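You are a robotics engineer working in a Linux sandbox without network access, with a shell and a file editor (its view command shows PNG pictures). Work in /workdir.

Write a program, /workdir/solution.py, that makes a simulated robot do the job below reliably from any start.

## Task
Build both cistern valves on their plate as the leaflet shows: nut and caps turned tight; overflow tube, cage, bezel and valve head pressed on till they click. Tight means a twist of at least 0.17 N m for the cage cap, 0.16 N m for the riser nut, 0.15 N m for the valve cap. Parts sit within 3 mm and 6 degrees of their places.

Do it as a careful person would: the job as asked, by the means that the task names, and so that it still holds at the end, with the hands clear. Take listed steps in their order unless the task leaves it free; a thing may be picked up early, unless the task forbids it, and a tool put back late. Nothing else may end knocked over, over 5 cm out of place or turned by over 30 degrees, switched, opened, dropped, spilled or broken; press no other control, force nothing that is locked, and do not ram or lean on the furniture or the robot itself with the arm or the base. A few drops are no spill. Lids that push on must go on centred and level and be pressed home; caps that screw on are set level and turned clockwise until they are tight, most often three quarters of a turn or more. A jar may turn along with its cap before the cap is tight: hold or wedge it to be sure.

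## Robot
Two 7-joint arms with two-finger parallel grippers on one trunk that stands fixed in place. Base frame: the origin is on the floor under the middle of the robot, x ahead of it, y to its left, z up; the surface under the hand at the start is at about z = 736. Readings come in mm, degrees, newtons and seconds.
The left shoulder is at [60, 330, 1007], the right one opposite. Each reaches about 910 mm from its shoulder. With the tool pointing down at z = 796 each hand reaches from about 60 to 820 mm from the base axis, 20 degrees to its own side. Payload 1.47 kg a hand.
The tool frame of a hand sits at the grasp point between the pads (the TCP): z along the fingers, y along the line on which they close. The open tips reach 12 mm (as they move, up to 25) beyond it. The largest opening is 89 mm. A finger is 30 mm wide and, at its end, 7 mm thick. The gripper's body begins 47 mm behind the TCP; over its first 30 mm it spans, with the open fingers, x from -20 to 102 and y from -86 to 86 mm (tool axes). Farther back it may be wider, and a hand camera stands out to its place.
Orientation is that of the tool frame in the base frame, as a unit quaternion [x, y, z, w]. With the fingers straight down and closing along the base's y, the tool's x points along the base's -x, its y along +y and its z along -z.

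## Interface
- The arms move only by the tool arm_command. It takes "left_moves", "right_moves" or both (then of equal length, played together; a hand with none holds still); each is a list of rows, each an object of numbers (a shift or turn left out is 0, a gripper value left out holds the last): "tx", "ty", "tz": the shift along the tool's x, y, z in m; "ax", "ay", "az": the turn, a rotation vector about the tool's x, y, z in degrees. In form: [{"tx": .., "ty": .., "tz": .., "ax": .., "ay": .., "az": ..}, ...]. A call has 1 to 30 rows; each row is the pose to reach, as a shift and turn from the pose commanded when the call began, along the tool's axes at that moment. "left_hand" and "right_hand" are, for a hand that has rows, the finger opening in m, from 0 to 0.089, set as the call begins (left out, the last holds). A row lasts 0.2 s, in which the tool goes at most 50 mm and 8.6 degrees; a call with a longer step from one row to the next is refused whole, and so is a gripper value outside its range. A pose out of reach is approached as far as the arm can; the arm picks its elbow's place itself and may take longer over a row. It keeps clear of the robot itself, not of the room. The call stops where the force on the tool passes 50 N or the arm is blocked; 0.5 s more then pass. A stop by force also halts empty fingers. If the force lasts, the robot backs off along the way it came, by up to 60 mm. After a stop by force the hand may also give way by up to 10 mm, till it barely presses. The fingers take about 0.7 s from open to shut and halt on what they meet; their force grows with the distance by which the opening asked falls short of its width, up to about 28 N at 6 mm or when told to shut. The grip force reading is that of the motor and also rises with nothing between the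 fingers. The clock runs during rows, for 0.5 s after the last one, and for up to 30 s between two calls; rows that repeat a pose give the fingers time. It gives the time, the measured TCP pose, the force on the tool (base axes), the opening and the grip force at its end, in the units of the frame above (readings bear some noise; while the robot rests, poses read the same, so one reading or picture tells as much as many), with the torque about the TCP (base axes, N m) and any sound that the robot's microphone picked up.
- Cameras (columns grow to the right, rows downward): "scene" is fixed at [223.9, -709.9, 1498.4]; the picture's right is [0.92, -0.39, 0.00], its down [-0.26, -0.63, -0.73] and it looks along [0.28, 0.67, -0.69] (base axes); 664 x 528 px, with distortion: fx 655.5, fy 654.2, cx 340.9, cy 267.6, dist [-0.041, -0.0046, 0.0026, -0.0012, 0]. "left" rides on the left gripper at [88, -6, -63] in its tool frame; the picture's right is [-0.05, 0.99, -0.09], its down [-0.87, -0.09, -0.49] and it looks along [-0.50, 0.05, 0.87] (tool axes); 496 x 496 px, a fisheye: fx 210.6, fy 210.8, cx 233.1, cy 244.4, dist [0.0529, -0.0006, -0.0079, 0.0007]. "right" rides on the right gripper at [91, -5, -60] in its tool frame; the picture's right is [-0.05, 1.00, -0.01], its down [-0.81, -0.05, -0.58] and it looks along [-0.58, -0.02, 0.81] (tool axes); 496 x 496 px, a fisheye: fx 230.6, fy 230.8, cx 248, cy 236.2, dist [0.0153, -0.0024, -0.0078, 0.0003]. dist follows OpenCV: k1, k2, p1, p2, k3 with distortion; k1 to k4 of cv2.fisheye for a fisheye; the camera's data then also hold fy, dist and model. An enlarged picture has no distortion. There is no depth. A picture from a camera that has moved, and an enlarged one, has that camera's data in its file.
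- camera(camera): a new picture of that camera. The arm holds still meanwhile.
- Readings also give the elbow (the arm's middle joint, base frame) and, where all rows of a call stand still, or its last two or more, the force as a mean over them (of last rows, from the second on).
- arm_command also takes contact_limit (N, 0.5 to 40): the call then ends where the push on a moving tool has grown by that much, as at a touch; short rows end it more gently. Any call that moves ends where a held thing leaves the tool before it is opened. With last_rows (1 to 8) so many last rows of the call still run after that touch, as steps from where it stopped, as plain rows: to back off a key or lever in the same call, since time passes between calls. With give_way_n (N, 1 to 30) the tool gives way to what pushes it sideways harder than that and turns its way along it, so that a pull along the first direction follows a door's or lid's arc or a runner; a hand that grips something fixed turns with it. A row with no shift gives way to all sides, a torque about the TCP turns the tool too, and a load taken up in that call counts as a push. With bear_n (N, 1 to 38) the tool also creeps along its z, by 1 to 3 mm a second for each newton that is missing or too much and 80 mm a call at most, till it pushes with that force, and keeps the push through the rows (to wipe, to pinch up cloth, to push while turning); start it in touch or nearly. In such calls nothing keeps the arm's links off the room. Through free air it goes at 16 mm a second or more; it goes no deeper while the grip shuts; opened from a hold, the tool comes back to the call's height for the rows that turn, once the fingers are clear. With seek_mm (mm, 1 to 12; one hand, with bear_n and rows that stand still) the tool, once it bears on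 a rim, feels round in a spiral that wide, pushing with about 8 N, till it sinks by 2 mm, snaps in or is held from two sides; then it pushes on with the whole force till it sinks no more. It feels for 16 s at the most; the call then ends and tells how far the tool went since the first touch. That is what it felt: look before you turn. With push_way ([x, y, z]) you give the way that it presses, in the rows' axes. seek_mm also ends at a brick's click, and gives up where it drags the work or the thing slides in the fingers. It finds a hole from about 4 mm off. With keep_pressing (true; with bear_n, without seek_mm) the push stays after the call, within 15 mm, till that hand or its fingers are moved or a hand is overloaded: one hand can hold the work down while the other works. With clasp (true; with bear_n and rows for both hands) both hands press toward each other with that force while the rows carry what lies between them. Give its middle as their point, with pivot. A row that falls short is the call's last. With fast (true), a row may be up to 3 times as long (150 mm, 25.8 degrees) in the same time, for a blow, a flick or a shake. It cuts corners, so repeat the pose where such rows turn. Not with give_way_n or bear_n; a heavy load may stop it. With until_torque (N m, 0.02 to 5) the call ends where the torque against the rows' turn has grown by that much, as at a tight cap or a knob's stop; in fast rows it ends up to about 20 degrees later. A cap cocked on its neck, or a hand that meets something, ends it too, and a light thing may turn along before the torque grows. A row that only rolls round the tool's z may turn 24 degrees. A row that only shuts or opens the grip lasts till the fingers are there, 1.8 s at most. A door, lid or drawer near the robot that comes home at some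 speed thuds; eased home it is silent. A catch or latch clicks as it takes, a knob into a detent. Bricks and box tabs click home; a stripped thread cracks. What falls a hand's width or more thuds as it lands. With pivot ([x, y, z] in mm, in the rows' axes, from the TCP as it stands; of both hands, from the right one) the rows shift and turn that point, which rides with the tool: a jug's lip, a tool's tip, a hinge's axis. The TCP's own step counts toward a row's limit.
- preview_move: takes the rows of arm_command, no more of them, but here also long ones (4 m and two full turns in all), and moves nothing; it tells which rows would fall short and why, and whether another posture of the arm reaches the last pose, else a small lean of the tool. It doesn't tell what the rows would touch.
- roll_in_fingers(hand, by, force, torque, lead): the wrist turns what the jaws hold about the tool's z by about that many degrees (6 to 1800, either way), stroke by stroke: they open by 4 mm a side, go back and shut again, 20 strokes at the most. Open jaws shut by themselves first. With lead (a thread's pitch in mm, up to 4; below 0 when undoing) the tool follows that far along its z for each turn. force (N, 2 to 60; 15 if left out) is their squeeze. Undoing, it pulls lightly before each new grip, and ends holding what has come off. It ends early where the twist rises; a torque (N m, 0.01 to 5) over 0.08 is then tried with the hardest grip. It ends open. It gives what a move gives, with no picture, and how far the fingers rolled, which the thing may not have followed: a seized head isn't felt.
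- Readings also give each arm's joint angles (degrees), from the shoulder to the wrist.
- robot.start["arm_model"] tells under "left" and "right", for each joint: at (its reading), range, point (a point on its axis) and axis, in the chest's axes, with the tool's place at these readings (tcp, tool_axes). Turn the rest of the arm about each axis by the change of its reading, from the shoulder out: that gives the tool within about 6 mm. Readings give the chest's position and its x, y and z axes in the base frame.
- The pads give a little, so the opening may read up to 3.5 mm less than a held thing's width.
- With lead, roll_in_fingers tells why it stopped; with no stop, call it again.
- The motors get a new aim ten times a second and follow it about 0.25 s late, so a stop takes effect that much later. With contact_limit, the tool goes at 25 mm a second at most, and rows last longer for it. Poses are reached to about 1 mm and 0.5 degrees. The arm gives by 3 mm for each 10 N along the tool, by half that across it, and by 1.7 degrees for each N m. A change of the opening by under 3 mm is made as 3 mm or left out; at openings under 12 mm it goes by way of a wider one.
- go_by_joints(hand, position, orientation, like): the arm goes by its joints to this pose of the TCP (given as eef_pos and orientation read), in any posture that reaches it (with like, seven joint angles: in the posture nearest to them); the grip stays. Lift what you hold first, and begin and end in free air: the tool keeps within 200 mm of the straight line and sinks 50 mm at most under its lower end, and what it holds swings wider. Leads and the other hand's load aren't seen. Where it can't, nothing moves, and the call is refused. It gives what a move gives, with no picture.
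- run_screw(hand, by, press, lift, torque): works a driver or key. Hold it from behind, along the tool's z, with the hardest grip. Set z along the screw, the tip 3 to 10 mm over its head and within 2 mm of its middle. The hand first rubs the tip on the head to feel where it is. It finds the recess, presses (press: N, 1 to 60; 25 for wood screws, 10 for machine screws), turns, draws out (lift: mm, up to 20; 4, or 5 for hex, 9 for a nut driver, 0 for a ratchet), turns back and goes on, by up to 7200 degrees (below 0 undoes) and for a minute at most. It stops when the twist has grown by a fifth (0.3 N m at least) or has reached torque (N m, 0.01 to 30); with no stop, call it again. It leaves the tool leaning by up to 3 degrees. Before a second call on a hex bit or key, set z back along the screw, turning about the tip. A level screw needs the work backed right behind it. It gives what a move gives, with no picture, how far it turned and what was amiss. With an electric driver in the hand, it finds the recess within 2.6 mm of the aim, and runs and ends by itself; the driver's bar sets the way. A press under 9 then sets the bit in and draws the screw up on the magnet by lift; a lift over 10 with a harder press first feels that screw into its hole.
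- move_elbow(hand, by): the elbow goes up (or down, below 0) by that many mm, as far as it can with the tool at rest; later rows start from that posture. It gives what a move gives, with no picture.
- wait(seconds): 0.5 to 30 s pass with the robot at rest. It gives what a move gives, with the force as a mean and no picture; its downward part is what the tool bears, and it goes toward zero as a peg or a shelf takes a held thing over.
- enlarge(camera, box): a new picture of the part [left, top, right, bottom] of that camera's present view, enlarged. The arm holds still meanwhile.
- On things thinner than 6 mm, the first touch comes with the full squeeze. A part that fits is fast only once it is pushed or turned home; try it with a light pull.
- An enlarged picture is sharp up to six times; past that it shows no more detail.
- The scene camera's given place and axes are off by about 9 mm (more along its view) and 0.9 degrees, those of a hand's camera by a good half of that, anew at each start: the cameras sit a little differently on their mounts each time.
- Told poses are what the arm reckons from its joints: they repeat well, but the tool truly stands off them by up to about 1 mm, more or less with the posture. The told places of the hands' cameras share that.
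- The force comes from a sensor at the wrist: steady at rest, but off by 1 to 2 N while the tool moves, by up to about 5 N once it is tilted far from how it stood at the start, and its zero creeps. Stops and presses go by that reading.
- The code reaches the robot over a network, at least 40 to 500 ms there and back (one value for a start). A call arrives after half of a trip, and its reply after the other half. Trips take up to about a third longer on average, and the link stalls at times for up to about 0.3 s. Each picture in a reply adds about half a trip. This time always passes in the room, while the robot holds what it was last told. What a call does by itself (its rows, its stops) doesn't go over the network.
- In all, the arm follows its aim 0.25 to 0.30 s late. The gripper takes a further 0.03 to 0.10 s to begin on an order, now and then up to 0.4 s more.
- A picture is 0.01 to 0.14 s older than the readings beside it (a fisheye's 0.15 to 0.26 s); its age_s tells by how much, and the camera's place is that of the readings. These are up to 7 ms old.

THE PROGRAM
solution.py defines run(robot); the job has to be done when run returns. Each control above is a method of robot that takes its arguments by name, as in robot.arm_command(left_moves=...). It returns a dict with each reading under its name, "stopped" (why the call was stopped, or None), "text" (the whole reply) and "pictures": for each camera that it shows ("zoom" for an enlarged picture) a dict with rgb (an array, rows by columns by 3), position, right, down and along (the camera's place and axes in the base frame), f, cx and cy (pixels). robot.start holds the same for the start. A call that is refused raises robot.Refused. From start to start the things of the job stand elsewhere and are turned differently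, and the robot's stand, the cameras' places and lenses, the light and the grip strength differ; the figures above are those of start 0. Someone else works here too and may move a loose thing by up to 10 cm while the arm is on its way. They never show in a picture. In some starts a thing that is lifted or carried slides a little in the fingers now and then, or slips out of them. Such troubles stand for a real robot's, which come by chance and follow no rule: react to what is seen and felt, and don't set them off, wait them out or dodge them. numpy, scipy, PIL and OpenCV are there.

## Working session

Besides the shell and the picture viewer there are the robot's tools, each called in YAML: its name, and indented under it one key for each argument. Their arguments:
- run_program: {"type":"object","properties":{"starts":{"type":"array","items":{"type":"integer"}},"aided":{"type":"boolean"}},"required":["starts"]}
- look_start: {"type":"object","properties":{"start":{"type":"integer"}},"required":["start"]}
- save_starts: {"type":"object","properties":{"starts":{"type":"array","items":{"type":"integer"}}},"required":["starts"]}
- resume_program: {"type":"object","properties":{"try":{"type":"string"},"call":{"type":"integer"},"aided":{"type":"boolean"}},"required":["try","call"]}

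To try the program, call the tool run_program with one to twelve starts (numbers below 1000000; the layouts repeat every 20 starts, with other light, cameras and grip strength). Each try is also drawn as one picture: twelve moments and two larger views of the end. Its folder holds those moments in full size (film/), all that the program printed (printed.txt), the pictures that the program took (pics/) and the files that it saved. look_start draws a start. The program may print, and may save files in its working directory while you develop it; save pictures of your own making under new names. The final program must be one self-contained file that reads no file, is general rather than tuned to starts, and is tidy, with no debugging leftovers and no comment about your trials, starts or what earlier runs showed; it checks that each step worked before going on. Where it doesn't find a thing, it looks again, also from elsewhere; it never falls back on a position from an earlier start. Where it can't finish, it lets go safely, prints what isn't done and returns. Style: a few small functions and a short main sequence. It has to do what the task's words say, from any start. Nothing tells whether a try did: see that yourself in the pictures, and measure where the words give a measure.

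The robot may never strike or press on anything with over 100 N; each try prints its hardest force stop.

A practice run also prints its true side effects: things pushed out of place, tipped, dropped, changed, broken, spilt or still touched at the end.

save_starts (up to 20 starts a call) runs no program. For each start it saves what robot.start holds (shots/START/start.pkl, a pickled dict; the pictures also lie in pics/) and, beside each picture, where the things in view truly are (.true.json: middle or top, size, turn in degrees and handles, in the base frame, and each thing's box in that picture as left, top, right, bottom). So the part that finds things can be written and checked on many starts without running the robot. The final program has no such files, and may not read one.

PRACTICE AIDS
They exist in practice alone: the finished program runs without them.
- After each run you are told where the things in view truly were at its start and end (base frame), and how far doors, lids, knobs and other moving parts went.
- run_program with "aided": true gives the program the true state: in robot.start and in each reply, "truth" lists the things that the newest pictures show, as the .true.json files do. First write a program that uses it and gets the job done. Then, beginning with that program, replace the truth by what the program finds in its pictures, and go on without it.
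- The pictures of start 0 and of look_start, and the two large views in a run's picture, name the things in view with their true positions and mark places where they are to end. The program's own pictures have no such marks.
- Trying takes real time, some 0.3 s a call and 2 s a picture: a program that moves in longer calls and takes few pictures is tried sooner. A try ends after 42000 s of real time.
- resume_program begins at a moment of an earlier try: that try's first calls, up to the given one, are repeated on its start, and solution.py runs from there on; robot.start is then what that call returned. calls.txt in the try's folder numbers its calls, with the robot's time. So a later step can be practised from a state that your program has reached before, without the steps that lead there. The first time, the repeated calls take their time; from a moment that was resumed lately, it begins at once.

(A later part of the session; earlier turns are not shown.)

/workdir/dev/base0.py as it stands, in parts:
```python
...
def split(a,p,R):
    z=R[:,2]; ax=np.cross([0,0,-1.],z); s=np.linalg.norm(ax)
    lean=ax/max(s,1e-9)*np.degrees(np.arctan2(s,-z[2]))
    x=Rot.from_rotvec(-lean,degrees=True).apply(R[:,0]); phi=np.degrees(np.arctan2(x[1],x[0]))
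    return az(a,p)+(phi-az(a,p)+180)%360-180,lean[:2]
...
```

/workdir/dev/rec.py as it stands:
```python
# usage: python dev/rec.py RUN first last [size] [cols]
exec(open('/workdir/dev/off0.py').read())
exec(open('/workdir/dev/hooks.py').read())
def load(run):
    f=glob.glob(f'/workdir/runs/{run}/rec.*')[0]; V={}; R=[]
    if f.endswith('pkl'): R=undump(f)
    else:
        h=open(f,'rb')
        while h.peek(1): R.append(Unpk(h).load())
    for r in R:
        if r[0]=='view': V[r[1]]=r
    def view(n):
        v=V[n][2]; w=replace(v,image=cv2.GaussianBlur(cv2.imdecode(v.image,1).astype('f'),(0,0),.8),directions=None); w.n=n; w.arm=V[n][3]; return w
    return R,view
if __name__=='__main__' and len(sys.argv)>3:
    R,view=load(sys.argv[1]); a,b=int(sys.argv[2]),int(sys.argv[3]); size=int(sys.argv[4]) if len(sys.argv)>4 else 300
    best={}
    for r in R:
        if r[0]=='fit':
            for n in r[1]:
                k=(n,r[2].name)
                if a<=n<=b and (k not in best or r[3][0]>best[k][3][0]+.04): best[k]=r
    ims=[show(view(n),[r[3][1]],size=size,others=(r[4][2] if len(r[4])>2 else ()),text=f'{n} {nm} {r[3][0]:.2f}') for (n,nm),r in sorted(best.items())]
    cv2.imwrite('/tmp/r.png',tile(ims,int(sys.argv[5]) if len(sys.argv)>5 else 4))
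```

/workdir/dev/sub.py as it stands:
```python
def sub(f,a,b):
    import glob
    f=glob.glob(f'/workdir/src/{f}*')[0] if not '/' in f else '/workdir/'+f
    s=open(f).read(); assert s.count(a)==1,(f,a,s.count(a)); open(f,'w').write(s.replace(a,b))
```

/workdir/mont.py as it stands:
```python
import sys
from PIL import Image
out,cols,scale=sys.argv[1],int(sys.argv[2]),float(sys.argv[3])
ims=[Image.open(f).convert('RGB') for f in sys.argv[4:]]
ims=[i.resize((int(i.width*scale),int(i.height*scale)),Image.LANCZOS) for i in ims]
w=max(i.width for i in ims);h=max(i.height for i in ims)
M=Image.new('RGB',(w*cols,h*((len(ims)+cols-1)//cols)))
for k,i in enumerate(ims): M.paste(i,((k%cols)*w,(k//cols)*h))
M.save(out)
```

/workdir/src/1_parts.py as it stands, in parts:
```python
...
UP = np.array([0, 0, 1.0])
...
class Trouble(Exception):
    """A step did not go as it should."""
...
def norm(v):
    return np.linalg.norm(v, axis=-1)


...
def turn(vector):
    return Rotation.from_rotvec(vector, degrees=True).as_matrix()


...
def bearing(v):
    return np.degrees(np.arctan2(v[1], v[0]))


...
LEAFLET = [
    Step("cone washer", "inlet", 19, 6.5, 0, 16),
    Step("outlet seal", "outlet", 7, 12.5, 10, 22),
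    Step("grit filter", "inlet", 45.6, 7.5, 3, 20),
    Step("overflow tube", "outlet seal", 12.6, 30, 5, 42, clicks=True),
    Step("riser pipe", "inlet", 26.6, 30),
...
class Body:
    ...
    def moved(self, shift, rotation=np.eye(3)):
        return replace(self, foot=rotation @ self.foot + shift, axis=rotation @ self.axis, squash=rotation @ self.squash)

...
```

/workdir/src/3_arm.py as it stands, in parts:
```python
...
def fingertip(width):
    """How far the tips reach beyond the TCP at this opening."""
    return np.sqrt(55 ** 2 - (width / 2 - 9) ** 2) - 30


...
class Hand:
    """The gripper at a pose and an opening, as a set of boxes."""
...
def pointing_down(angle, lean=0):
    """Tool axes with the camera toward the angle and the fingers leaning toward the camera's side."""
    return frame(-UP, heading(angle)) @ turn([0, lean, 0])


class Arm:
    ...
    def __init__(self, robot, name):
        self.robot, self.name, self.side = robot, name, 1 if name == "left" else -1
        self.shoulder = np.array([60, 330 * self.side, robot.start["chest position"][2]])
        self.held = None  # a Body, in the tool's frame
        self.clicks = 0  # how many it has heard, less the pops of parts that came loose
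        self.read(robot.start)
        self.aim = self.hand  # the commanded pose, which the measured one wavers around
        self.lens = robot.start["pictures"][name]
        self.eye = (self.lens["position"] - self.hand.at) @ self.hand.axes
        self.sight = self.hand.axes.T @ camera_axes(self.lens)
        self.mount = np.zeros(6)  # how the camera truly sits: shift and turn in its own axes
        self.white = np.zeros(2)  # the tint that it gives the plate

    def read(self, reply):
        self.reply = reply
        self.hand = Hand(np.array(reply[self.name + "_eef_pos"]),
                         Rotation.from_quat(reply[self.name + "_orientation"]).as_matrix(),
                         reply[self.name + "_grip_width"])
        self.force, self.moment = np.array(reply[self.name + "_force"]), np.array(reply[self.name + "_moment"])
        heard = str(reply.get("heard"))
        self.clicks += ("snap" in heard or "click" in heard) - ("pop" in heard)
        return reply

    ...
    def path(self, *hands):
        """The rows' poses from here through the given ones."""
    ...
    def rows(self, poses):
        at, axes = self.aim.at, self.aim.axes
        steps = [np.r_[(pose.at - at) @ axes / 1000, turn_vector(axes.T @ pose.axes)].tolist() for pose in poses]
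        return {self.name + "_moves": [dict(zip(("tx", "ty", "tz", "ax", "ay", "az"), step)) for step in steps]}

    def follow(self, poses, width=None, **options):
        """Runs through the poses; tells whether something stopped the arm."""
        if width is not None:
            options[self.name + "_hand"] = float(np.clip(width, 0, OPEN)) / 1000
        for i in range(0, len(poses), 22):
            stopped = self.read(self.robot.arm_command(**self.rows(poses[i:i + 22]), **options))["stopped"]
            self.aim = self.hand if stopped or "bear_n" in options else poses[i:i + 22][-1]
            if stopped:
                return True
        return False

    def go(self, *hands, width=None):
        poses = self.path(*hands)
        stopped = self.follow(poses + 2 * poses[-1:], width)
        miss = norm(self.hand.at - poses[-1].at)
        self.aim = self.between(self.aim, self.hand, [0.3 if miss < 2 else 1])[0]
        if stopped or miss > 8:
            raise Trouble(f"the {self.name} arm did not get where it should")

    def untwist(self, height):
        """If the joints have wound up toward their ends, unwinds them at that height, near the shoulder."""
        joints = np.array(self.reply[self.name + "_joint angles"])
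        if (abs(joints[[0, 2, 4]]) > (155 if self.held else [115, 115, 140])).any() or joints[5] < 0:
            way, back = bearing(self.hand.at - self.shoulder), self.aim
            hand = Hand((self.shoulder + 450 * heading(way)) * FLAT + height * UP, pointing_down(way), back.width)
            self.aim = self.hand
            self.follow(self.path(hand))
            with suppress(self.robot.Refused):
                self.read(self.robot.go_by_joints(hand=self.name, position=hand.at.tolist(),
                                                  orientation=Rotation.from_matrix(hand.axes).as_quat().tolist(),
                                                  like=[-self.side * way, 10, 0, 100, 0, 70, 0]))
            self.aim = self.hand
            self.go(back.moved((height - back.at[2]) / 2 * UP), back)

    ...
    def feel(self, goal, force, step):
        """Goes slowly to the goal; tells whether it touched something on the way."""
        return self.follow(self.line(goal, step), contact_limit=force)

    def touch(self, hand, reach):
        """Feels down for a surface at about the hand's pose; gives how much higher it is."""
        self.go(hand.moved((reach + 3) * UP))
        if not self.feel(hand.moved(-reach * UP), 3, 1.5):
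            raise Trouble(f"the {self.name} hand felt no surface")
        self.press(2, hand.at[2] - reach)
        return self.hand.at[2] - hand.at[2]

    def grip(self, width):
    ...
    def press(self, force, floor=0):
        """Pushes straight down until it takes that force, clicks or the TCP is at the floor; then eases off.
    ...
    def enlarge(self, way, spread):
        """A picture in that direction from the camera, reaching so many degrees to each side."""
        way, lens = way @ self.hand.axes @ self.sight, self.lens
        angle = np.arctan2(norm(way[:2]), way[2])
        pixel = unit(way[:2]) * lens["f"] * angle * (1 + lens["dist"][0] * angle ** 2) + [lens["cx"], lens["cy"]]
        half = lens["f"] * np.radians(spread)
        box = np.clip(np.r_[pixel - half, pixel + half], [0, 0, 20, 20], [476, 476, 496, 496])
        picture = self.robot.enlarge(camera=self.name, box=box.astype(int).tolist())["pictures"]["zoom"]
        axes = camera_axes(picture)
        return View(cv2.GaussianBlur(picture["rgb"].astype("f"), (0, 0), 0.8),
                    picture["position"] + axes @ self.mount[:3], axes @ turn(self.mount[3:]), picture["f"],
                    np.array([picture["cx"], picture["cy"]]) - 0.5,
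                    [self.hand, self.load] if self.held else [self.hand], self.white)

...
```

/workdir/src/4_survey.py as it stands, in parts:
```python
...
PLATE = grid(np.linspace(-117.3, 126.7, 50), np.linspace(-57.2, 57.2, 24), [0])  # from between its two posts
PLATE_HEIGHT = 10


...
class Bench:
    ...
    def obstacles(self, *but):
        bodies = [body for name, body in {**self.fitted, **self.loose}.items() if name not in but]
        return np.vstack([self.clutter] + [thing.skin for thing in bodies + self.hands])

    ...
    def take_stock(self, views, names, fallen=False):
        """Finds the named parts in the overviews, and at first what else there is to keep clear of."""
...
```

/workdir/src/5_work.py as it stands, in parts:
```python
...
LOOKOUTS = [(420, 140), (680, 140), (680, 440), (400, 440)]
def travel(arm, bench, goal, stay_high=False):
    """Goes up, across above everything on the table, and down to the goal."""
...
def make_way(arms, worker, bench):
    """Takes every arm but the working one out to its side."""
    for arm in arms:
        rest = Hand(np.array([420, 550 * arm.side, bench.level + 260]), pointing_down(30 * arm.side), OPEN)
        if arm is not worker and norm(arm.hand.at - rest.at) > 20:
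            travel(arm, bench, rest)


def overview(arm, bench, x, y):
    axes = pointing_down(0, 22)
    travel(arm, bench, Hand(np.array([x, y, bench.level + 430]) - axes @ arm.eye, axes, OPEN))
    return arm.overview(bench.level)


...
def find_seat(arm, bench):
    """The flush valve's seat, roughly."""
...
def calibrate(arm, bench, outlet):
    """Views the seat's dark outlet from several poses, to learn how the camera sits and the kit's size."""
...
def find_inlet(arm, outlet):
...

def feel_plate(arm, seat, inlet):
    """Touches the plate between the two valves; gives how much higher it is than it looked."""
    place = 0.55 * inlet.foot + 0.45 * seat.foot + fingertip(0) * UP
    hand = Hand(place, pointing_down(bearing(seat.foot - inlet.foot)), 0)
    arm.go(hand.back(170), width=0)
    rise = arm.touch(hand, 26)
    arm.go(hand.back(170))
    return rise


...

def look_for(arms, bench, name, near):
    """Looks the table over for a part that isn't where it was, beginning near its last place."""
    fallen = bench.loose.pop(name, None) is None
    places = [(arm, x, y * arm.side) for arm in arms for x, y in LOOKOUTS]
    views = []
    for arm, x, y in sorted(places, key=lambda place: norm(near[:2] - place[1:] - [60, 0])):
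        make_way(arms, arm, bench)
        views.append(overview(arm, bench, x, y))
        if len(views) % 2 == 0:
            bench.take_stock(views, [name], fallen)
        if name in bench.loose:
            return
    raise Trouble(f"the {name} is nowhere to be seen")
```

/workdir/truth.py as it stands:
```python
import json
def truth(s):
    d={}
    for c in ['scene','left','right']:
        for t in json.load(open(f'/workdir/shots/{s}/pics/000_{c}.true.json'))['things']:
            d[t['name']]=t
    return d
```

View /tmp/l.png

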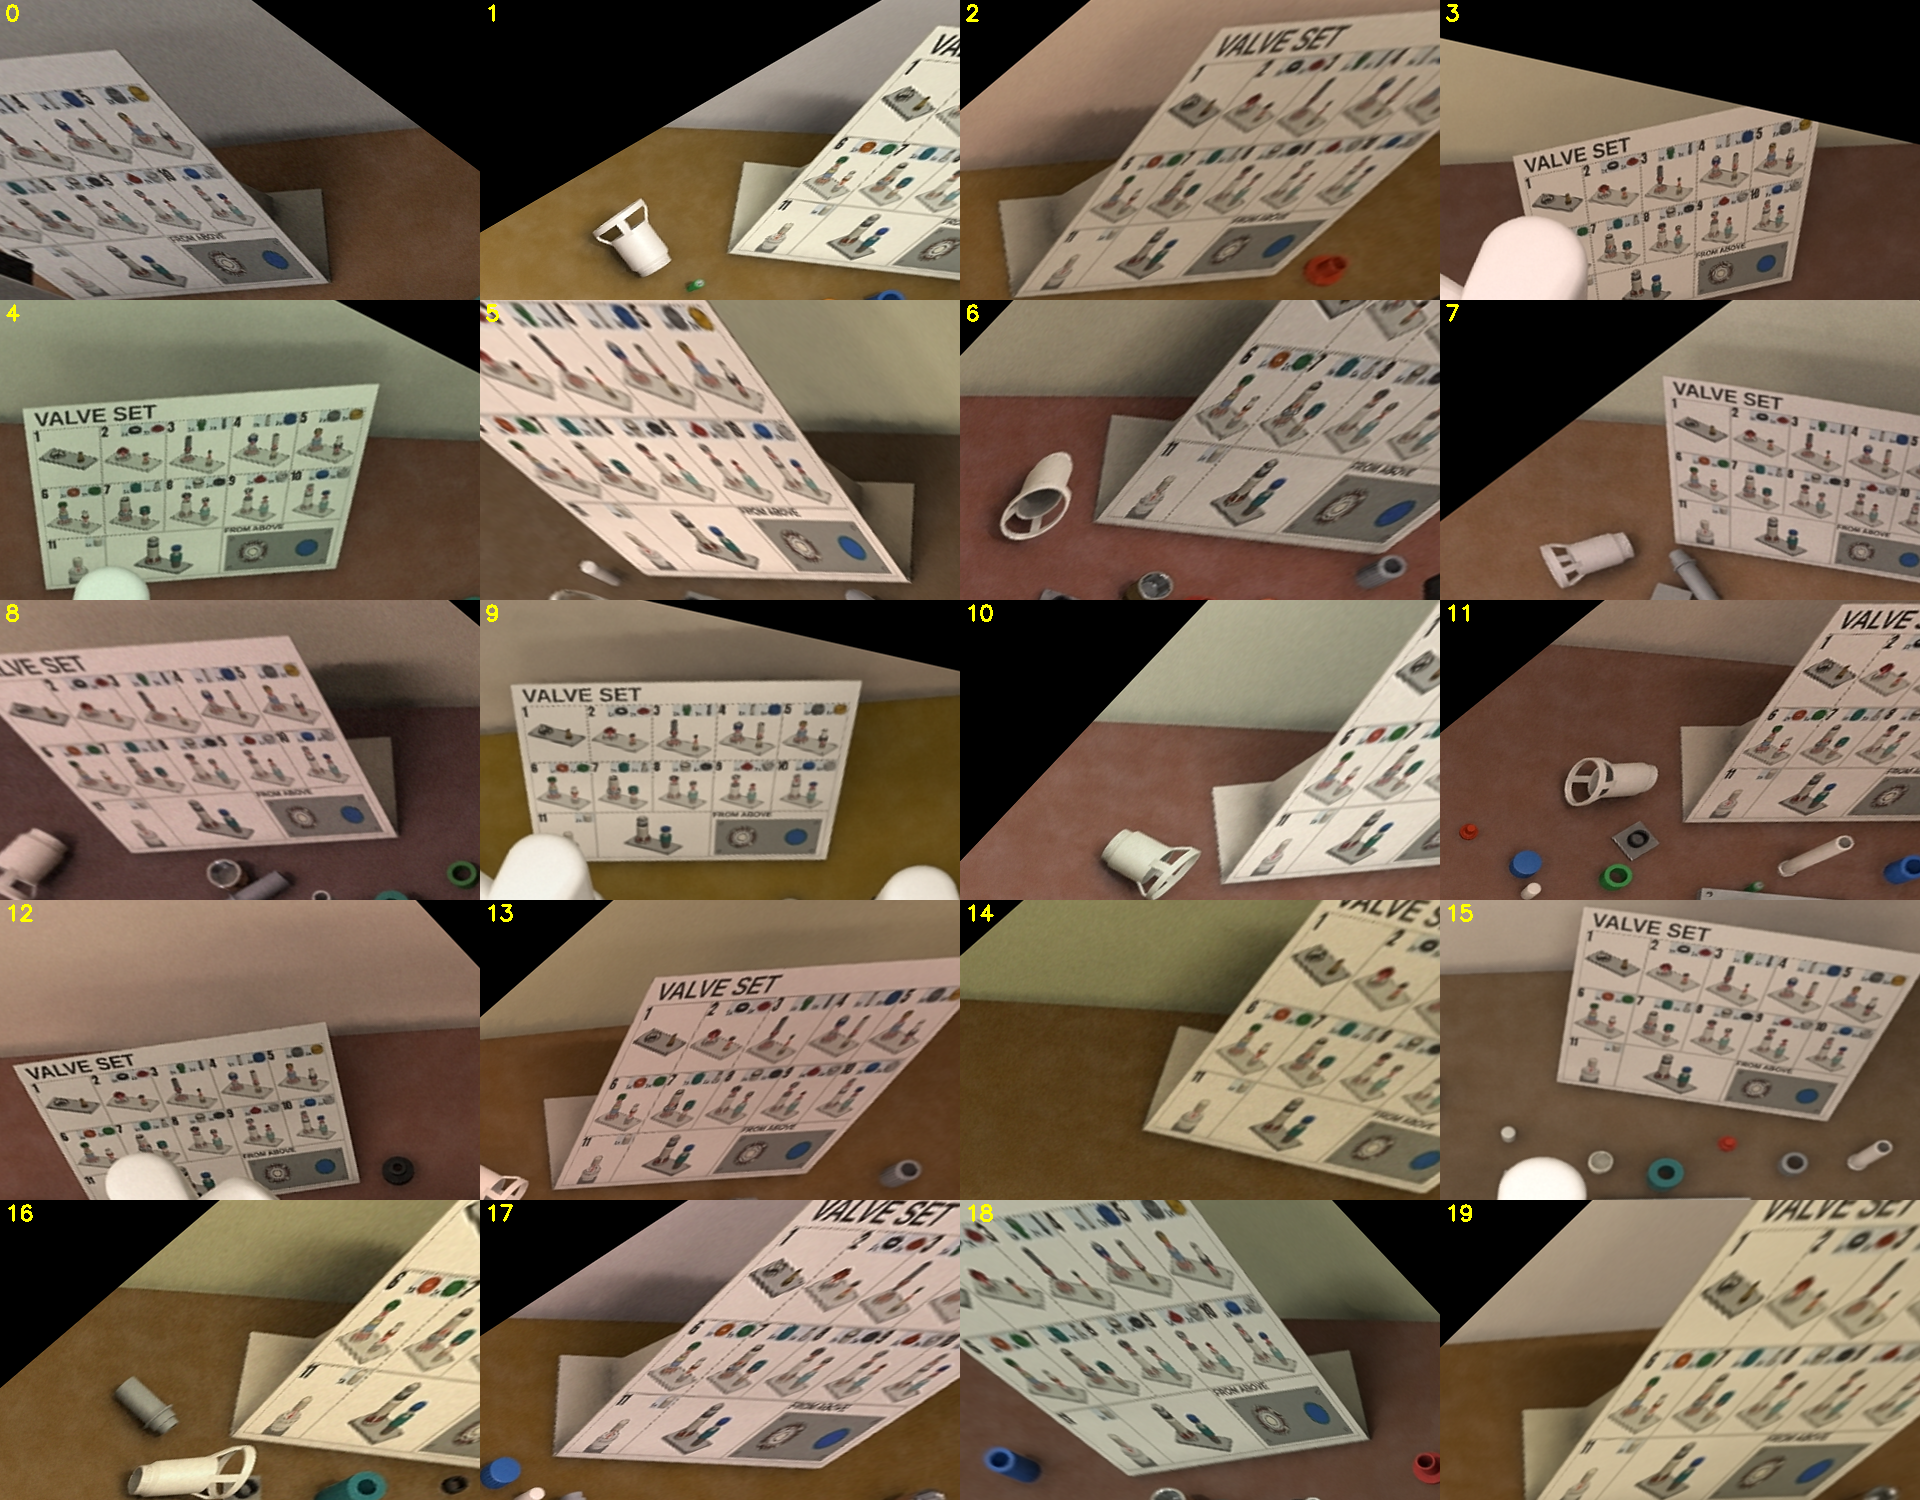

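```bash
cd /workdir; sed -n '538,547p' runs/044_start0/calls.txt | cut -c1-400; python dev/rec.py 044_start0 539 543 400 3; sed -n '/== valve head/,/== cage cap/p' runs/044_start3/printed.txt | grep -v "contact_limit': 2" | cut -c1-200 | head -50
```

```text
538 697.1 s arm_command
539 697.2 s enlarge
540 698.8 s arm_command
541 700.0 s arm_command
542 700.2 s enlarge
543 700.5 s enlarge
544 701.8 s arm_command
545 703.1 s arm_command
546 703.9 s arm_command
547 704.8 s arm_command
== valve head at call 835, 1460s
 grip left [260.74 185.92 769.49] [-0.    0.   45.67] w 38.5 14
  fit loc [838] 0.73 valve head [262.63 187.   731.68] ax[0. 0.] s1.059 [ 1.89  1.07 -0.33]
  measure valve head left 0.73 col 0.4 [-0.87  1.99 -0.33] 
  #840 1472s arm_ l {'contact_limit': 3} 10 [263.0, 186.8, 752.6] F [-0.6, -0.1, 1.1] M [0.0, -0.12, -0.02] w 52.4 0.2 stopped in row 8 (left hand): the force on the tool changed by as much as w 
  press #842 [  2.  747.9] 752.4:7(2) 752.6:1(1) drift [ 0.3 -0.3]
  TOUCH valve head left -1.30 table -1.67 mount 13.38 lean 0
  #844 1477s arm_ l {'left_hand': 0.0} 1 [262.6, 187.9, 768.2] F [-0.6, 0.0, 0.3] M [0.02, -0.08, -0.02] w 38.3 27.8  
  fit loc [846] 0.69 valve head [262.42 187.43 760.72] ax[0.45 0.14] s1.059 [-0.27 -0.03  0.14]
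  LOAD valve head left 0.69 [-0.   -0.27  0.14]
  held [-0.01 -0.02 37.68] [-0.12  0.12] [] q [5.3, -28.6, 37.6, 171.3, 30.6, 36.3, 24.2]
  fit loc [852] 0.79 riser pipe [472.33  -1.45 769.05] ax[0.13 0.04] s1.059 [ 0.9  -0.83 -0.67]
  fit loc [849] 0.80 riser pipe [472.36  -1.03 769.05] ax[0.14 0.06] s1.059 [0.03 0.42 0.  ]
  measure riser pipe left 0.79 col 0.6 [ 0.09  1.23 -0.67] [ 0.35  0.24 -0.  ]
  fit loc [853] 0.70 valve head [472.05   0.22 884.38] ax[ 0.27 -0.1 ] s1.059 [ 0.29 -0.1   0.05]
  LOAD valve head left 0.70 [-0.1   0.29  0.05]
  held [ 0.28 -0.1  37.62] [-0.01  0.14] [] q [6.9, 16.2, 34.8, 107.3, -10.4, 59.9, 11.5]
  #855 1495s arm_ l {'contact_limit': 3} 18 [472.3, -1.1, 898.4] F [-0.6, -0.3, 0.3] M [0.04, -0.09, -0.03] w 38.3 28.1 stopped in row 10 (left hand): the force on the tool changed by as much as  
  press #859 [  6.  895.4] 898.6:4(1) 898.0:6(2) 897.4:7(2) 897.4:1(1) drift [ 0.5 -0.5]
  press #864 [  6.  895.4] 901.6:4(1) 901.6:7(3) 901.6:0(1) drift [ 0.4 -0.3]
  press #871 [  6.  895.4] 899.1:1(1) 898.6:3(1) 898.2:4(1) 897.4:7(2) 897.5:1(1) drift [-0.1  0.2]
  press #876 [  6.  895.4] 902.2:4(1) 902.1:7(2) 902.3:0(1) drift [0.4 0.6]
  press #882 [  6.  895.4] 898.6:3(1) 898.4:4(1) 897.3:7(2) 897.5:1(1) drift [-0.9 -0.1]
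  press #889 [  6.  895.4] 899.0:1(1) 898.7:3(1) 898.2:4(1) 897.4:7(2) 897.5:1(1) drift [-1.  -0.2]
  press #894 [  6.  895.4] 901.2:4(1) 900.8:7(2) 900.9:1(1) drift [0.1 0.6]
  press #899 [  6.  895.4] 901.7:3(0) 901.7:6(1) 901.7:1(1) drift [ 0.  -0.2]
  press #905 [  6.  895.4] 902.2:3(1) 901.9:6(0) 901.9:9(1) 902.1:1(1) drift [0. 0.]
  press #911 [  6.  895.4] 902.1:4(1) 902.0:7(2) 901.9:10(3) 902.0:1(1) drift [-0.2  0.3]
  press #917 [  6.  895.4] 901.7:3(0) 901.4:6(1) 901.2:8(1) 901.4:1(0) drift [-0.3 -0.8]
  press #923 [  6.  895.4] 902.3:4(0) 901.9:6(0) 901.9:10(2) 902.1:2(0) drift [-0.6 -0.6]
  press #928 [  6.  895.4] 901.8:4(1) 901.8:7(2) 901.7:1(1) drift [0.2 0.6]
  seek False [471.9  -1.5 898.5]
  #930 1595s arm_ l {'contact_limit': 3} 12 [472.1, -1.8, 898.1] F [-0.7, -0.3, 0.7] M [0.04, -0.09, -0.03] w 38.3 27.7 stopped in row 5 (left hand): the force on the tool changed by as much as w 
  press #934 [  6.  895.1] 898.2:4(1) 897.7:6(2) 897.2:8(2) 897.4:1(1) drift [0.2 1.3]
  press #939 [  6.  895.1] 900.7:4(1) 900.7:7(3) 900.7:1(1) drift [ 0.6 -0.7]
  press #945 [  6.  895.1] 898.5:4(1) 897.4:6(2) 897.0:8(2) 897.0:1(1) drift [ 0.1 -0.5]
  press #951 [  6.  895.1] 898.6:3(3) 898.1:5(3) 897.3:7(2) 897.3:1(1) drift [ 0.3 -0.6]
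  press #956 [  6.  895.1] 901.1:4(1) 901.1:7(2) 901.0:1(1) drift [ 0.4 -0.1]
  press #962 [  6.  895.1] 898.2:3(1) 897.5:5(1) 896.9:7(2) 897.1:1(1) drift [0.  0.4]
  press #967 [  6.  895.1] 901.7:4(1) 901.5:7(2) 901.2:0(1) drift [-0.2  0.3]
  press #973 [  6.  895.1] 901.6:3(1) 901.7:7(2) 901.6:10(3) 901.6:0(1) drift [ 0.2 -0.2]
  press #981 [  6.  895.1] 901.3:3(0) 900.9:5(0) 900.6:7(1) 897.0:5(2) 896.9:8(1) 897.1:0(2) drift [-0.2 -0.5]
  press #987 [  6.  895.1] 898.8:3(4) 897.6:6(3) 897.1:8(4) 897.1:2(3) drift [ 0.4 -0.1]
  press #993 [  6.  895.1] 901.6:4(1) 901.3:6(1) 900.9:10(2) 901.2:1(1) drift [ 0.1 -0.8]
  press #1000 [  6.  895.1] 900.8:3(1) 900.4:5(2) 897.5:4(1) 897.4:6(1) 897.4:1(1) drift [-0.4 -0.2]
  press #1006 [  6.  895.1] 899.3:4(5) 897.9:5(4) 897.3:7(4) 897.3:2(4) drift [ 0.  -0.5]
  seek False [472.   -2.9 899. ]
  #1008 1700s arm_ l {'contact_limit': 3} 12 [471.9, -2.8, 898.2] F [-0.9, 1.7, 0.6] M [0.03, -0.09, -0.04] w 38.1 27.6 stopped in row 5 (left hand): the force on the tool changed by as much as w 
  press #1012 [  6.  895.2] 898.2:4(4) 897.6:6(5) 897.2:8(4) 897.2:1(3) drift [-0.1 -0.4]
  press #1018 [  6.  895.2] 899.1:3(6) 898.3:5(5) 897.5:7(5) 897.5:2(5) drift [0.1 0.5]
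```

View /tmp/r.png

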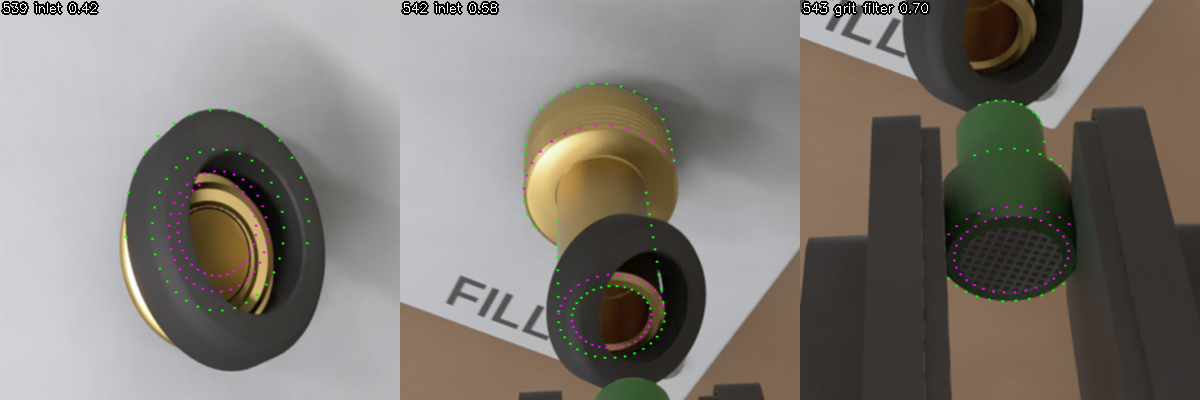

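```bash
cd /workdir; for s in 0 3 4; do sed -n '/== cone/,/== outlet/p' runs/044_start$s/printed.txt | cut -c1-190 | head -21 | grep -v "fit loc"; done; cat runs/043_start6/printed.txt | cut -c1-170 | grep -v "fit loc" | grep -v '^ *$' | head -70
```

```text
== cone washer at call 116, 125s
 grip right [451.01 -97.52 766.92] [-0.    0.   39.27] w 27.7 14
  measure cone washer right 0.83 col 0.4 [ 0.64  0.03 -1.32] 
  #121 159s arm_ r {'contact_limit': 3} 10 [451.8, -98.0, 760.1] F [-0.1, 0.6, -0.2] M [-0.07, 0.01, 0.01] w 42.1 0.1 stopped in row 10 (right hand): the force on the tool changed by as much
  press #123 [  2.   756.84] 760.0:4(2) 760.1:-0(1) drift [0. 0.]
  TOUCH cone washer right -2.74 table -3.74 mount -0.53 lean 0
  #125 163s arm_ r {'right_hand': 0.0259} 1 [451.0, -97.5, 763.0] F [-0.3, 0.4, 0.1] M [-0.03, -0.02, -0.01] w 24.3 1.8  
  LOAD cone washer right 0.79 [ 0.1  -0.71  0.56]
  held [-0.75  0.07 26.04] [ 0.38 -0.09] [([-0.7, -1.0, 0.5], 0)] q [50.7, 15.0, -19.8, 131.4, 8.9, 34.8, -46.1]
  measure inlet right 0.82 col 5.8 [ 0.6  -1.29 -2.23] 
  LOAD cone washer right 0.78 [ 0.3  -0.15  0.02]
  held [-0.91  0.37 26.02] [ 0.52 -0.13] [([-0.2, -1.0, -0.0], 0)] q [55.4, 23.1, -21.8, 108.8, 11.6, 49.7, -12.9]
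  #133 172s arm_ r {'contact_limit': 3} 10 [501.9, -13.0, 825.7] F [-0.2, 0.1, -0.6] M [-0.01, -0.01, -0.01] w 24.8 1.1 stopped in row 8 (right hand): the force on the tool changed by as muc
 put_on cone washer [ 0.53 -0.34 33.89] low -1.0 rise 36.1
 after 0.52 col 6.8 [ 0.01  0.58 -4.04] right cone washer
At the cone washer: the cone washer is not on its valve.
== cone washer at call 117, 174s
 grip left [380.74 245.96 758.7 ] [  0.    -0.   -55.32] w 30.5 14
  measure cone washer left 0.80 col 0.6 [-1.28  1.68 -1.04] 
  #124 220s arm_ l {'contact_limit': 3} 11 [383.0, 244.7, 753.8] F [0.0, -0.1, 0.2] M [0.01, 0.0, -0.01] w 44.3 0.1 stopped in row 9 (left hand): the force on the tool changed by as much as 
  press #126 [  2.   748.14] 753.7:6(2) 754.0:0(0) drift [-0.6 -0.2]
  TOUCH cone washer left -0.14 table -1.43 mount 12.82 lean 0
  #128 225s arm_ l {'left_hand': 0.0287} 1 [381.5, 244.8, 757.8] F [0.1, 0.0, 0.3] M [-0.02, 0.01, -0.02] w 28.9 1.1  
  LOAD cone washer left 0.56 [ 0.46 -0.09  9.67]
  held [ 0.3   0.45 17.51] [ 0.2  -0.11] [([-0.3, -0.5, 7.5], 9)] q [35.5, -4.6, -21.4, 156.8, -3.5, 27.4, -52.7]
  measure inlet left 0.74 col 7.7 [ 1.07  0.01 -1.65] 
  LOAD cone washer left 0.49 [ 0.08 -0.16 -8.76]
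  held [ 0.08  0.56 26.27] [0.18 0.06] [([-0.2, -0.9, -0.8], 9)] q [43.2, 19.8, -4.8, 113.5, 2.0, 46.5, -2.8]
  #136 240s arm_ l {'contact_limit': 3} 9 [471.8, -1.2, 815.7] F [-0.3, -0.9, 0.4] M [-0.01, -0.01, 0.0] w 30.5 4.4  
 put_on cone washer [-0.01 -0.97 28.32] low -2.0 rise 39.8
 after 0.79 col 0.2 [-0.3   0.24 -0.12] left cone washer
 TRUE cone washer [471.0, 0.0, 765.0] yaw -117.0 tilt 0 levels [17.34 24.89]
== cone washer at call 116, 144s
 grip right [311.66 -97.74 773.9 ] [  0.    -0.   -32.71] w 28.5 14
  measure cone washer right 0.83 col 0.6 [ 0.39  0.87 -0.06] 
  #121 186s arm_ r {'contact_limit': 3} 11 [312.6, -97.1, 769.8] F [0.3, 0.0, 0.9] M [-0.03, 0.06, 0.0] w 42.0 0.0 stopped in row 9 (right hand): the force on the tool changed by as much as 
  press #123 [  2.   764.09] 769.7:5(1) 769.7:1(0) drift [-1.  -1.4]
  TOUCH cone washer right -0.39 table -1.07 mount -3.04 lean 0
  #125 191s arm_ r {'right_hand': 0.0267} 1 [313.0, -98.8, 772.7] F [0.3, 0.1, 0.4] M [-0.02, 0.04, 0.0] w 25.3 2.0  
  LOAD cone washer right 0.78 [ 0.17 -0.25  0.13]
  held [-0.41  0.19 26.48] [0.11 0.07] [([-0.3, 0.2, -0.0], 0)] q [24.4, -5.6, 18.7, 154.3, 3.3, 31.4, 30.2]
  measure inlet right 0.83 col 7.9 [-0.63 -1.14 -1.46] 
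  LOAD cone washer right 0.77 [-0.18  0.15 -0.37]
  held [-0.28 -0.   26.86] [0.23 0.15] [([-0.4, 0.2, 0.4], 0)] q [22.3, 18.7, 14.3, 112.1, -5.9, 49.9, -0.2]
  #133 202s arm_ r {'contact_limit': 3} 9 [488.9, -23.6, 826.3] F [0.3, 0.3, 0.1] M [-0.06, 0.04, 0.0] w 27.5 6.7  
 put_on cone washer [ 0.29 -0.36 25.08] low -2.0 rise 37.2
 after 0.76 col 0.3 [-0.03 -0.1   0.1 ] right cone washer
 TRUE cone washer [488.0, -23.0, 778.0] yaw 16.0 tilt 0 levels [17.15 25.24]
 grip right [ 516.88 -160.26  771.92] [ -0.     0.   -10.38] w 30.7 14
  #119 158s arm_ r {'contact_limit': 3} 21 [550.3, 65.7, 779.9] F [-0.2, 0.0, 0.8] M [0.01, -0.06, 0.01] w 0.0 22.9 stopped in row 18 (right hand): the force on the tool 
TIP 0.0 -0.2999999271118199
  #121 163s arm_ r {'contact_limit': 3} 20 [549.8, 66.9, 780.5] F [-0.3, -0.2, 0.6] M [0.01, -0.06, 0.0] w 6.1 0.1 stopped in row 14 (right hand): the force on the tool c
TIP 6.1 -0.11857195152478539
  #123 169s arm_ r {'contact_limit': 3} 20 [550.4, 66.0, 780.8] F [-0.4, 0.0, 0.7] M [-0.02, -0.06, 0.01] w 20.1 0.1 stopped in row 16 (right hand): the force on the tool
TIP 20.1 -0.13133642144267554
  #125 174s arm_ r {'contact_limit': 3} 21 [549.8, 65.4, 779.8] F [-0.3, 0.0, 0.8] M [-0.02, 0.0, 0.01] w 39.9 0.4 stopped in row 16 (right hand): the force on the tool c
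TIP 39.9 -0.04031645274865525
  #127 179s arm_ r {'contact_limit': 3} 20 [550.6, 66.3, 776.6] F [-0.1, -0.1, 0.7] M [0.0, -0.05, 0.01] w 60.0 0.0 stopped in row 15 (right hand): the force on the tool 
TIP 60.0 -0.17442017066496618
  #129 184s arm_ r {'contact_limit': 3} 21 [550.1, 65.8, 771.0] F [-0.2, -0.2, 0.6] M [0.03, -0.09, 0.01] w 80.2 0.0 stopped in row 16 (right hand): the force on the tool
TIP 80.2 -0.30423034166757645
SQ 1.5
 grip right [ 516.88 -160.26  771.92] [ -0.     0.   -10.38] w 30.7 14
  measure 0.81 col 0.4 [ 0.13 -0.15  0.01]
  held [-0.02 -0.04 28.17] [-0.08 -0.01] q [45.9, 19.8, -26.0, 123.7, 13.4, 39.3, 0.9]
  measure 0.83 col 0.9 [-0.03  0.32 -0.01]
  held [-0.13 -0.07 28.16] [-0.03  0.03] q [50.0, 30.8, -18.9, 94.0, 11.1, 57.2, -12.6]
 TRUE cone washer [549.0, 6.0, 839.0] yaw 10.0 tilt 0 levels [74.19 81.7 ]
w 29.6 0.7
 z -2 [0.  0.3 0.2] 29.6 TRUE cone washer [549.0, 6.0, 817.0] yaw 10.0 tilt 0 levels [53.55 61.99]
 z -6 [-0.3 -0.1  0.2] 30.4 TRUE cone washer [549.0, 6.0, 813.0] yaw 10.0 tilt 0 levels [49.79 57.3 ]
 z -10 [-0.7  0.2  0.2] 30.8 TRUE cone washer [550.0, 6.0, 809.0] yaw 10.0 tilt 0 levels [46.04 53.55]
 z -20 [-0.3  0.5  0.2] 30.4 TRUE cone washer [549.0, 6.0, 799.0] yaw 10.0 tilt 5 levels [34.78 46.04]
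  #157 220s arm_ r {'contact_limit': 3} 8 [549.5, 6.0, 816.7] F [-0.3, -0.1, 0.1] M [0.02, -0.04, 0.01] w 29.3 0.0 stopped in row 4 (right hand): the held thing left the 
 z -40 [-0.3 -0.1  0.1] 29.3 TRUE cone washer [549.0, 6.0, 778.0] yaw 11.0 tilt 0 levels [16.95 24.45]
SQ 2.2
lift 28.1 0.1
  measure 0.77 col 1.4 [ 0.2   0.31 -0.  ]
the cone washer is no longer in the fingers
```

```bash
cd /workdir; python dev/rec.py 044_start0 116 141 330 6; cp /tmp/r.png /tmp/a.png; python dev/rec.py 044_start3 117 139 330 6; cp /tmp/r.png /tmp/b.png; python dev/rec.py 044_start4 116 136 330 6; cp /tmp/r.png /tmp/c.png; python mont.py /tmp/m.png 1 1 /tmp/a.png /tmp/b.png /tmp/c.png
```

```text
(no output)
```

View /tmp/m.png

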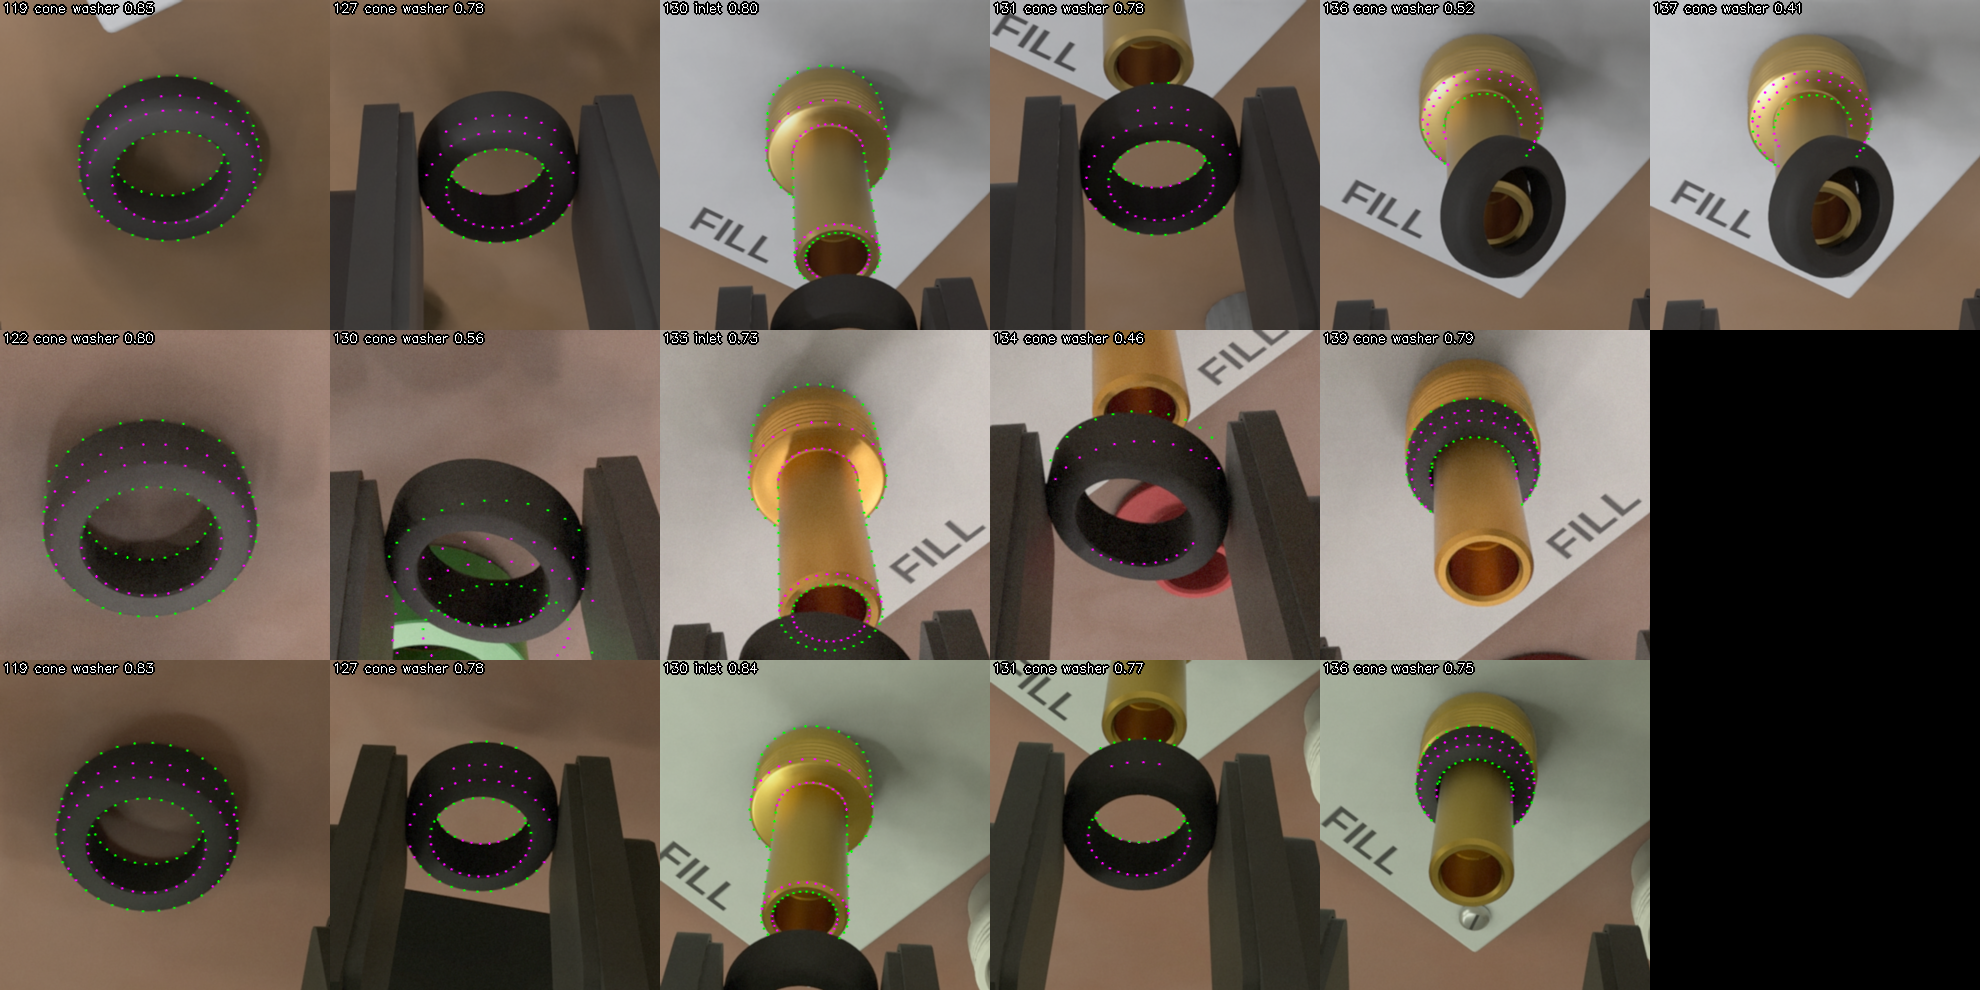

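```bash
cd /workdir; cat dev/sub.py; python - <<'EOF'
import sys; sys.path.insert(0,'dev')
from sub import sub
# datum
sub('3_','''        self.read(robot.start)
''','''        self.datum = np.zeros(3)  # added to its readings, so that both arms agree on the table's level
        self.read(robot.start)
''')
sub('3_','''Hand(np.array(reply[self.name + "_eef_pos"]),''','''Hand(self.datum + reply[self.name + "_eef_pos"],''')
sub('3_','''position=hand.at.tolist(),''','''position=(hand.at - self.datum).tolist(),''')
sub('3_','''                    picture["position"] + axes @ self.mount[:3], axes @ turn(self.mount[3:]), picture["f"],
                    np.array([picture["cx"], picture["cy"]]) - 0.5,
''','''                    self.datum + picture["position"] + axes @ self.mount[:3], axes @ turn(self.mount[3:]),
                    picture["f"], np.array([picture["cx"], picture["cy"]]) - 0.5,
''')
sub('3_','''        for i in range(0, len(poses), 22):
            stopped = self.read(self.robot.arm_command(**self.rows(poses[i:i + 22]), **options))["stopped"]
            self.aim = self.hand if stopped or "bear_n" in options else poses[i:i + 22][-1]
            if stopped:
                return True
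        return False
''','''        while poses:
            stopped = self.read(self.robot.arm_command(**self.rows(poses[:22]), **options))["stopped"]
            self.aim = self.hand if stopped else poses[:22][-1]
            if not stopped:
                poses = poses[22:]
            elif "left the tool" in stopped and self.hand.width > 5:  # lightly held rubber also sets this off
                poses = self.path(*poses[int(stopped.split()[3]) - 1:])
            else:
                return True
        return False
''')
sub('3_','''        """Feels down for a surface at about the hand's pose; gives how much higher it is."""
        self.go(hand.moved((reach + 3) * UP))
        if not self.feel(hand.moved(-reach * UP), 3, 1.5):
            raise Trouble(f"the {self.name} hand felt no surface")
        self.press(2, hand.at[2] - reach)
        return self.hand.at[2] - hand.at[2]
''','''        """Feels for the table where the camera saw it; gives how far off it is, and corrects the camera's place."""
        self.go(hand.moved((reach + 3) * UP), width=hand.width)
        if not self.feel(hand.moved(-reach * UP), 3, 1.5):
            raise Trouble(f"the {self.name} hand did not feel the table")
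        self.press(2, hand.at[2] - reach)
        rise = (self.hand.at - hand.at) * UP
        self.mount[:3] += rise @ hand.axes @ self.sight
        return rise
''')
sub('4_','PLATE_HEIGHT = 10\n','PLATE_HEIGHT = 11.2\n')
s=open('src/5_work.py').read()
a=s.index('def feel_plate'); b=s.index('def look_for')
s=s[:a]+'''def feel_table(arm, bench):
    """Touches the table at a free spot, to tie the arm's heights to those that its camera sees."""
    room = cKDTree(bench.obstacles()[:, :2]).query(bench.spots[:, :2])[0]
    spot = bench.spots[np.argmax(np.minimum(room, 75) - 0.1 * norm(bench.spots[:, :2] - [480, 300 * arm.side]))]
    hand = Hand(spot + fingertip(0) * UP, pointing_down(bearing(spot - arm.shoulder)), 0)
    travel(arm, bench, hand.moved(120 * UP))
    rise = arm.touch(hand, 26)
    arm.datum -= rise
    arm.aim, arm.hand = arm.aim.moved(-rise), arm.hand.moved(-rise)


def get_ready(arms, bench):
    """Finds the plate, calibrates both cameras on it and looks the whole table over."""
    make_way(arms, arms[0], bench)
    outlet = replace(find_seat(arms[0], bench), name="outlet")
    views, scales = [], []
    for arm in arms:
        make_way(arms, arm, bench)
        outlet = calibrate(arm, bench, outlet)
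        bench.fitted = {"outlet": outlet, "seat": replace(outlet, name="seat"), "inlet": find_inlet(arm, outlet)}
        bench.level, bench.scale = outlet.foot[2] - PLATE_HEIGHT * outlet.scale, outlet.scale
        views += [overview(arm, bench, x, y * arm.side) for x, y in LOOKOUTS]
    bench.take_stock(views, [step.name for step in LEAFLET])
    for arm in arms:
        make_way(arms, arm, bench)
        feel_table(arm, bench)


'''+s[b:]
open('src/5_work.py','w').write(s)
EOF
for r in 044_start0 044_start3 044_start4 042_start3 042_start6; do grep -E "^cal|inlet" runs/$r/printed.txt | head -4 | cut -c1-120; done; python - <<'EOF'
from truth import truth
for s in (0,3,4,6):
    t=truth(s); print(s,[(k,t[k].get('size')) for k in ('overflow tube','riser pipe','valve cage','fill float') if k in t])
EOF
```

```text
def sub(f,a,b):
    import glob
    f=glob.glob(f'/workdir/src/{f}*')[0] if not '/' in f else '/workdir/'+f
    s=open(f).read(); assert s.count(a)==1,(f,a,s.count(a)); open(f,'w').write(s.replace(a,b))
cal left [  6.69  -7.96 -11.47  -0.05  -0.06  -0.24] outlet [489.02 106.24 750.  ] ax[0. 0.] s0.961
  fit [27] 0.72 inlet [501.31 -13.18 750.  ] ax[-0.  0.] s0.961
cal right [-1.1  -1.19 -4.9  -0.28 -0.01 -0.22] outlet [487.74 106.78 749.74] ax[0. 0.] s0.961
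  fit [84] 0.52 inlet [501.79 -12.13 749.74] ax[ 0. -0.] s0.961
cal left [ 2.24 -0.7   5.63 -0.2  -0.3  -0.4 ] outlet [464.5  131.15 750.  ] ax[0. 0.] s1.039
  fit [27] 0.69 inlet [470.95   0.25 750.  ] ax[-0.  0.] s1.039
cal right [-0.06 -2.75 -4.09 -0.28  0.24 -0.25] outlet [464.19 131.35 742.64] ax[0. 0.] s1.059
  fit [85] 0.59 inlet [472.28  -0.17 742.64] ax[ 0. -0.] s1.059
cal left [-0.61 -6.37 -3.88  0.54 -0.01  0.06] outlet [491.18  99.2  750.  ] ax[0. 0.] s0.988
  fit [27] 0.46 inlet [488.8  -23.46 750.  ] ax[-0. -0.] s0.988
cal right [ 3.49 -3.28 -5.44 -0.09  0.08  0.05] outlet [491.44 100.03 757.04] ax[0. 0.] s0.989
  fit [84] 0.54 inlet [489.77 -23.08 757.04] ax[0. 0.] s0.989
cal left [ 2.16 -0.07  5.23  0.02  0.54 -0.82] outlet [466.15 130.89 750.  ] ax[0. 0.] s0.971
  fit [27] 0.53 inlet [468.1    0.44 750.  ] ax[-0. -0.] s0.971
cal right [ 0.46 -2.55 -3.56 -0.21  0.16 -0.24] outlet [464.24 131.36 742.74] ax[0. 0.] s1.051
  fit [84] 0.75 inlet [470.9   -0.92 742.74] ax[0. 0.] s1.051
cal left [ 3.67 -1.37  2.38 -0.18  0.21 -0.58] outlet [550.92 139.86 750.  ] ax[0. 0.] s1.064
  fit [27] 0.73 inlet [548.95   6.38 750.  ] ax[-0.  0.] s1.064
cal right [-0.83  5.68 -4.73  0.3   0.09 -0.01] outlet [551.21 139.75 755.94] ax[0. 0.] s1.066
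  fit [84] 0.73 inlet [549.38   5.7  755.94] ax[-0.  0.] s1.066
0 [('overflow tube', [35.0, 35.0, 100.0]), ('riser pipe', [28.0, 28.0, 87.0]), ('valve cage', [88.0, 88.0, 113.0]), ('fill float', [50.0, 50.0, 39.0])]
3 [('overflow tube', [39.0, 39.0, 110.0]), ('riser pipe', [31.0, 31.0, 95.0]), ('valve cage', [96.0, 96.0, 124.0]), ('fill float', [55.0, 55.0, 43.0])]
4 [('overflow tube', [36.0, 36.0, 103.0]), ('riser pipe', [29.0, 29.0, 89.0]), ('valve cage', [90.0, 90.0, 116.0]), ('fill float', [51.0, 51.0, 40.0])]
6 [('overflow tube', [39.0, 39.0, 111.0]), ('riser pipe', [32.0, 32.0, 97.0]), ('valve cage', [98.0, 98.0, 126.0]), ('fill float', [56.0, 56.0, 43.0])]
```

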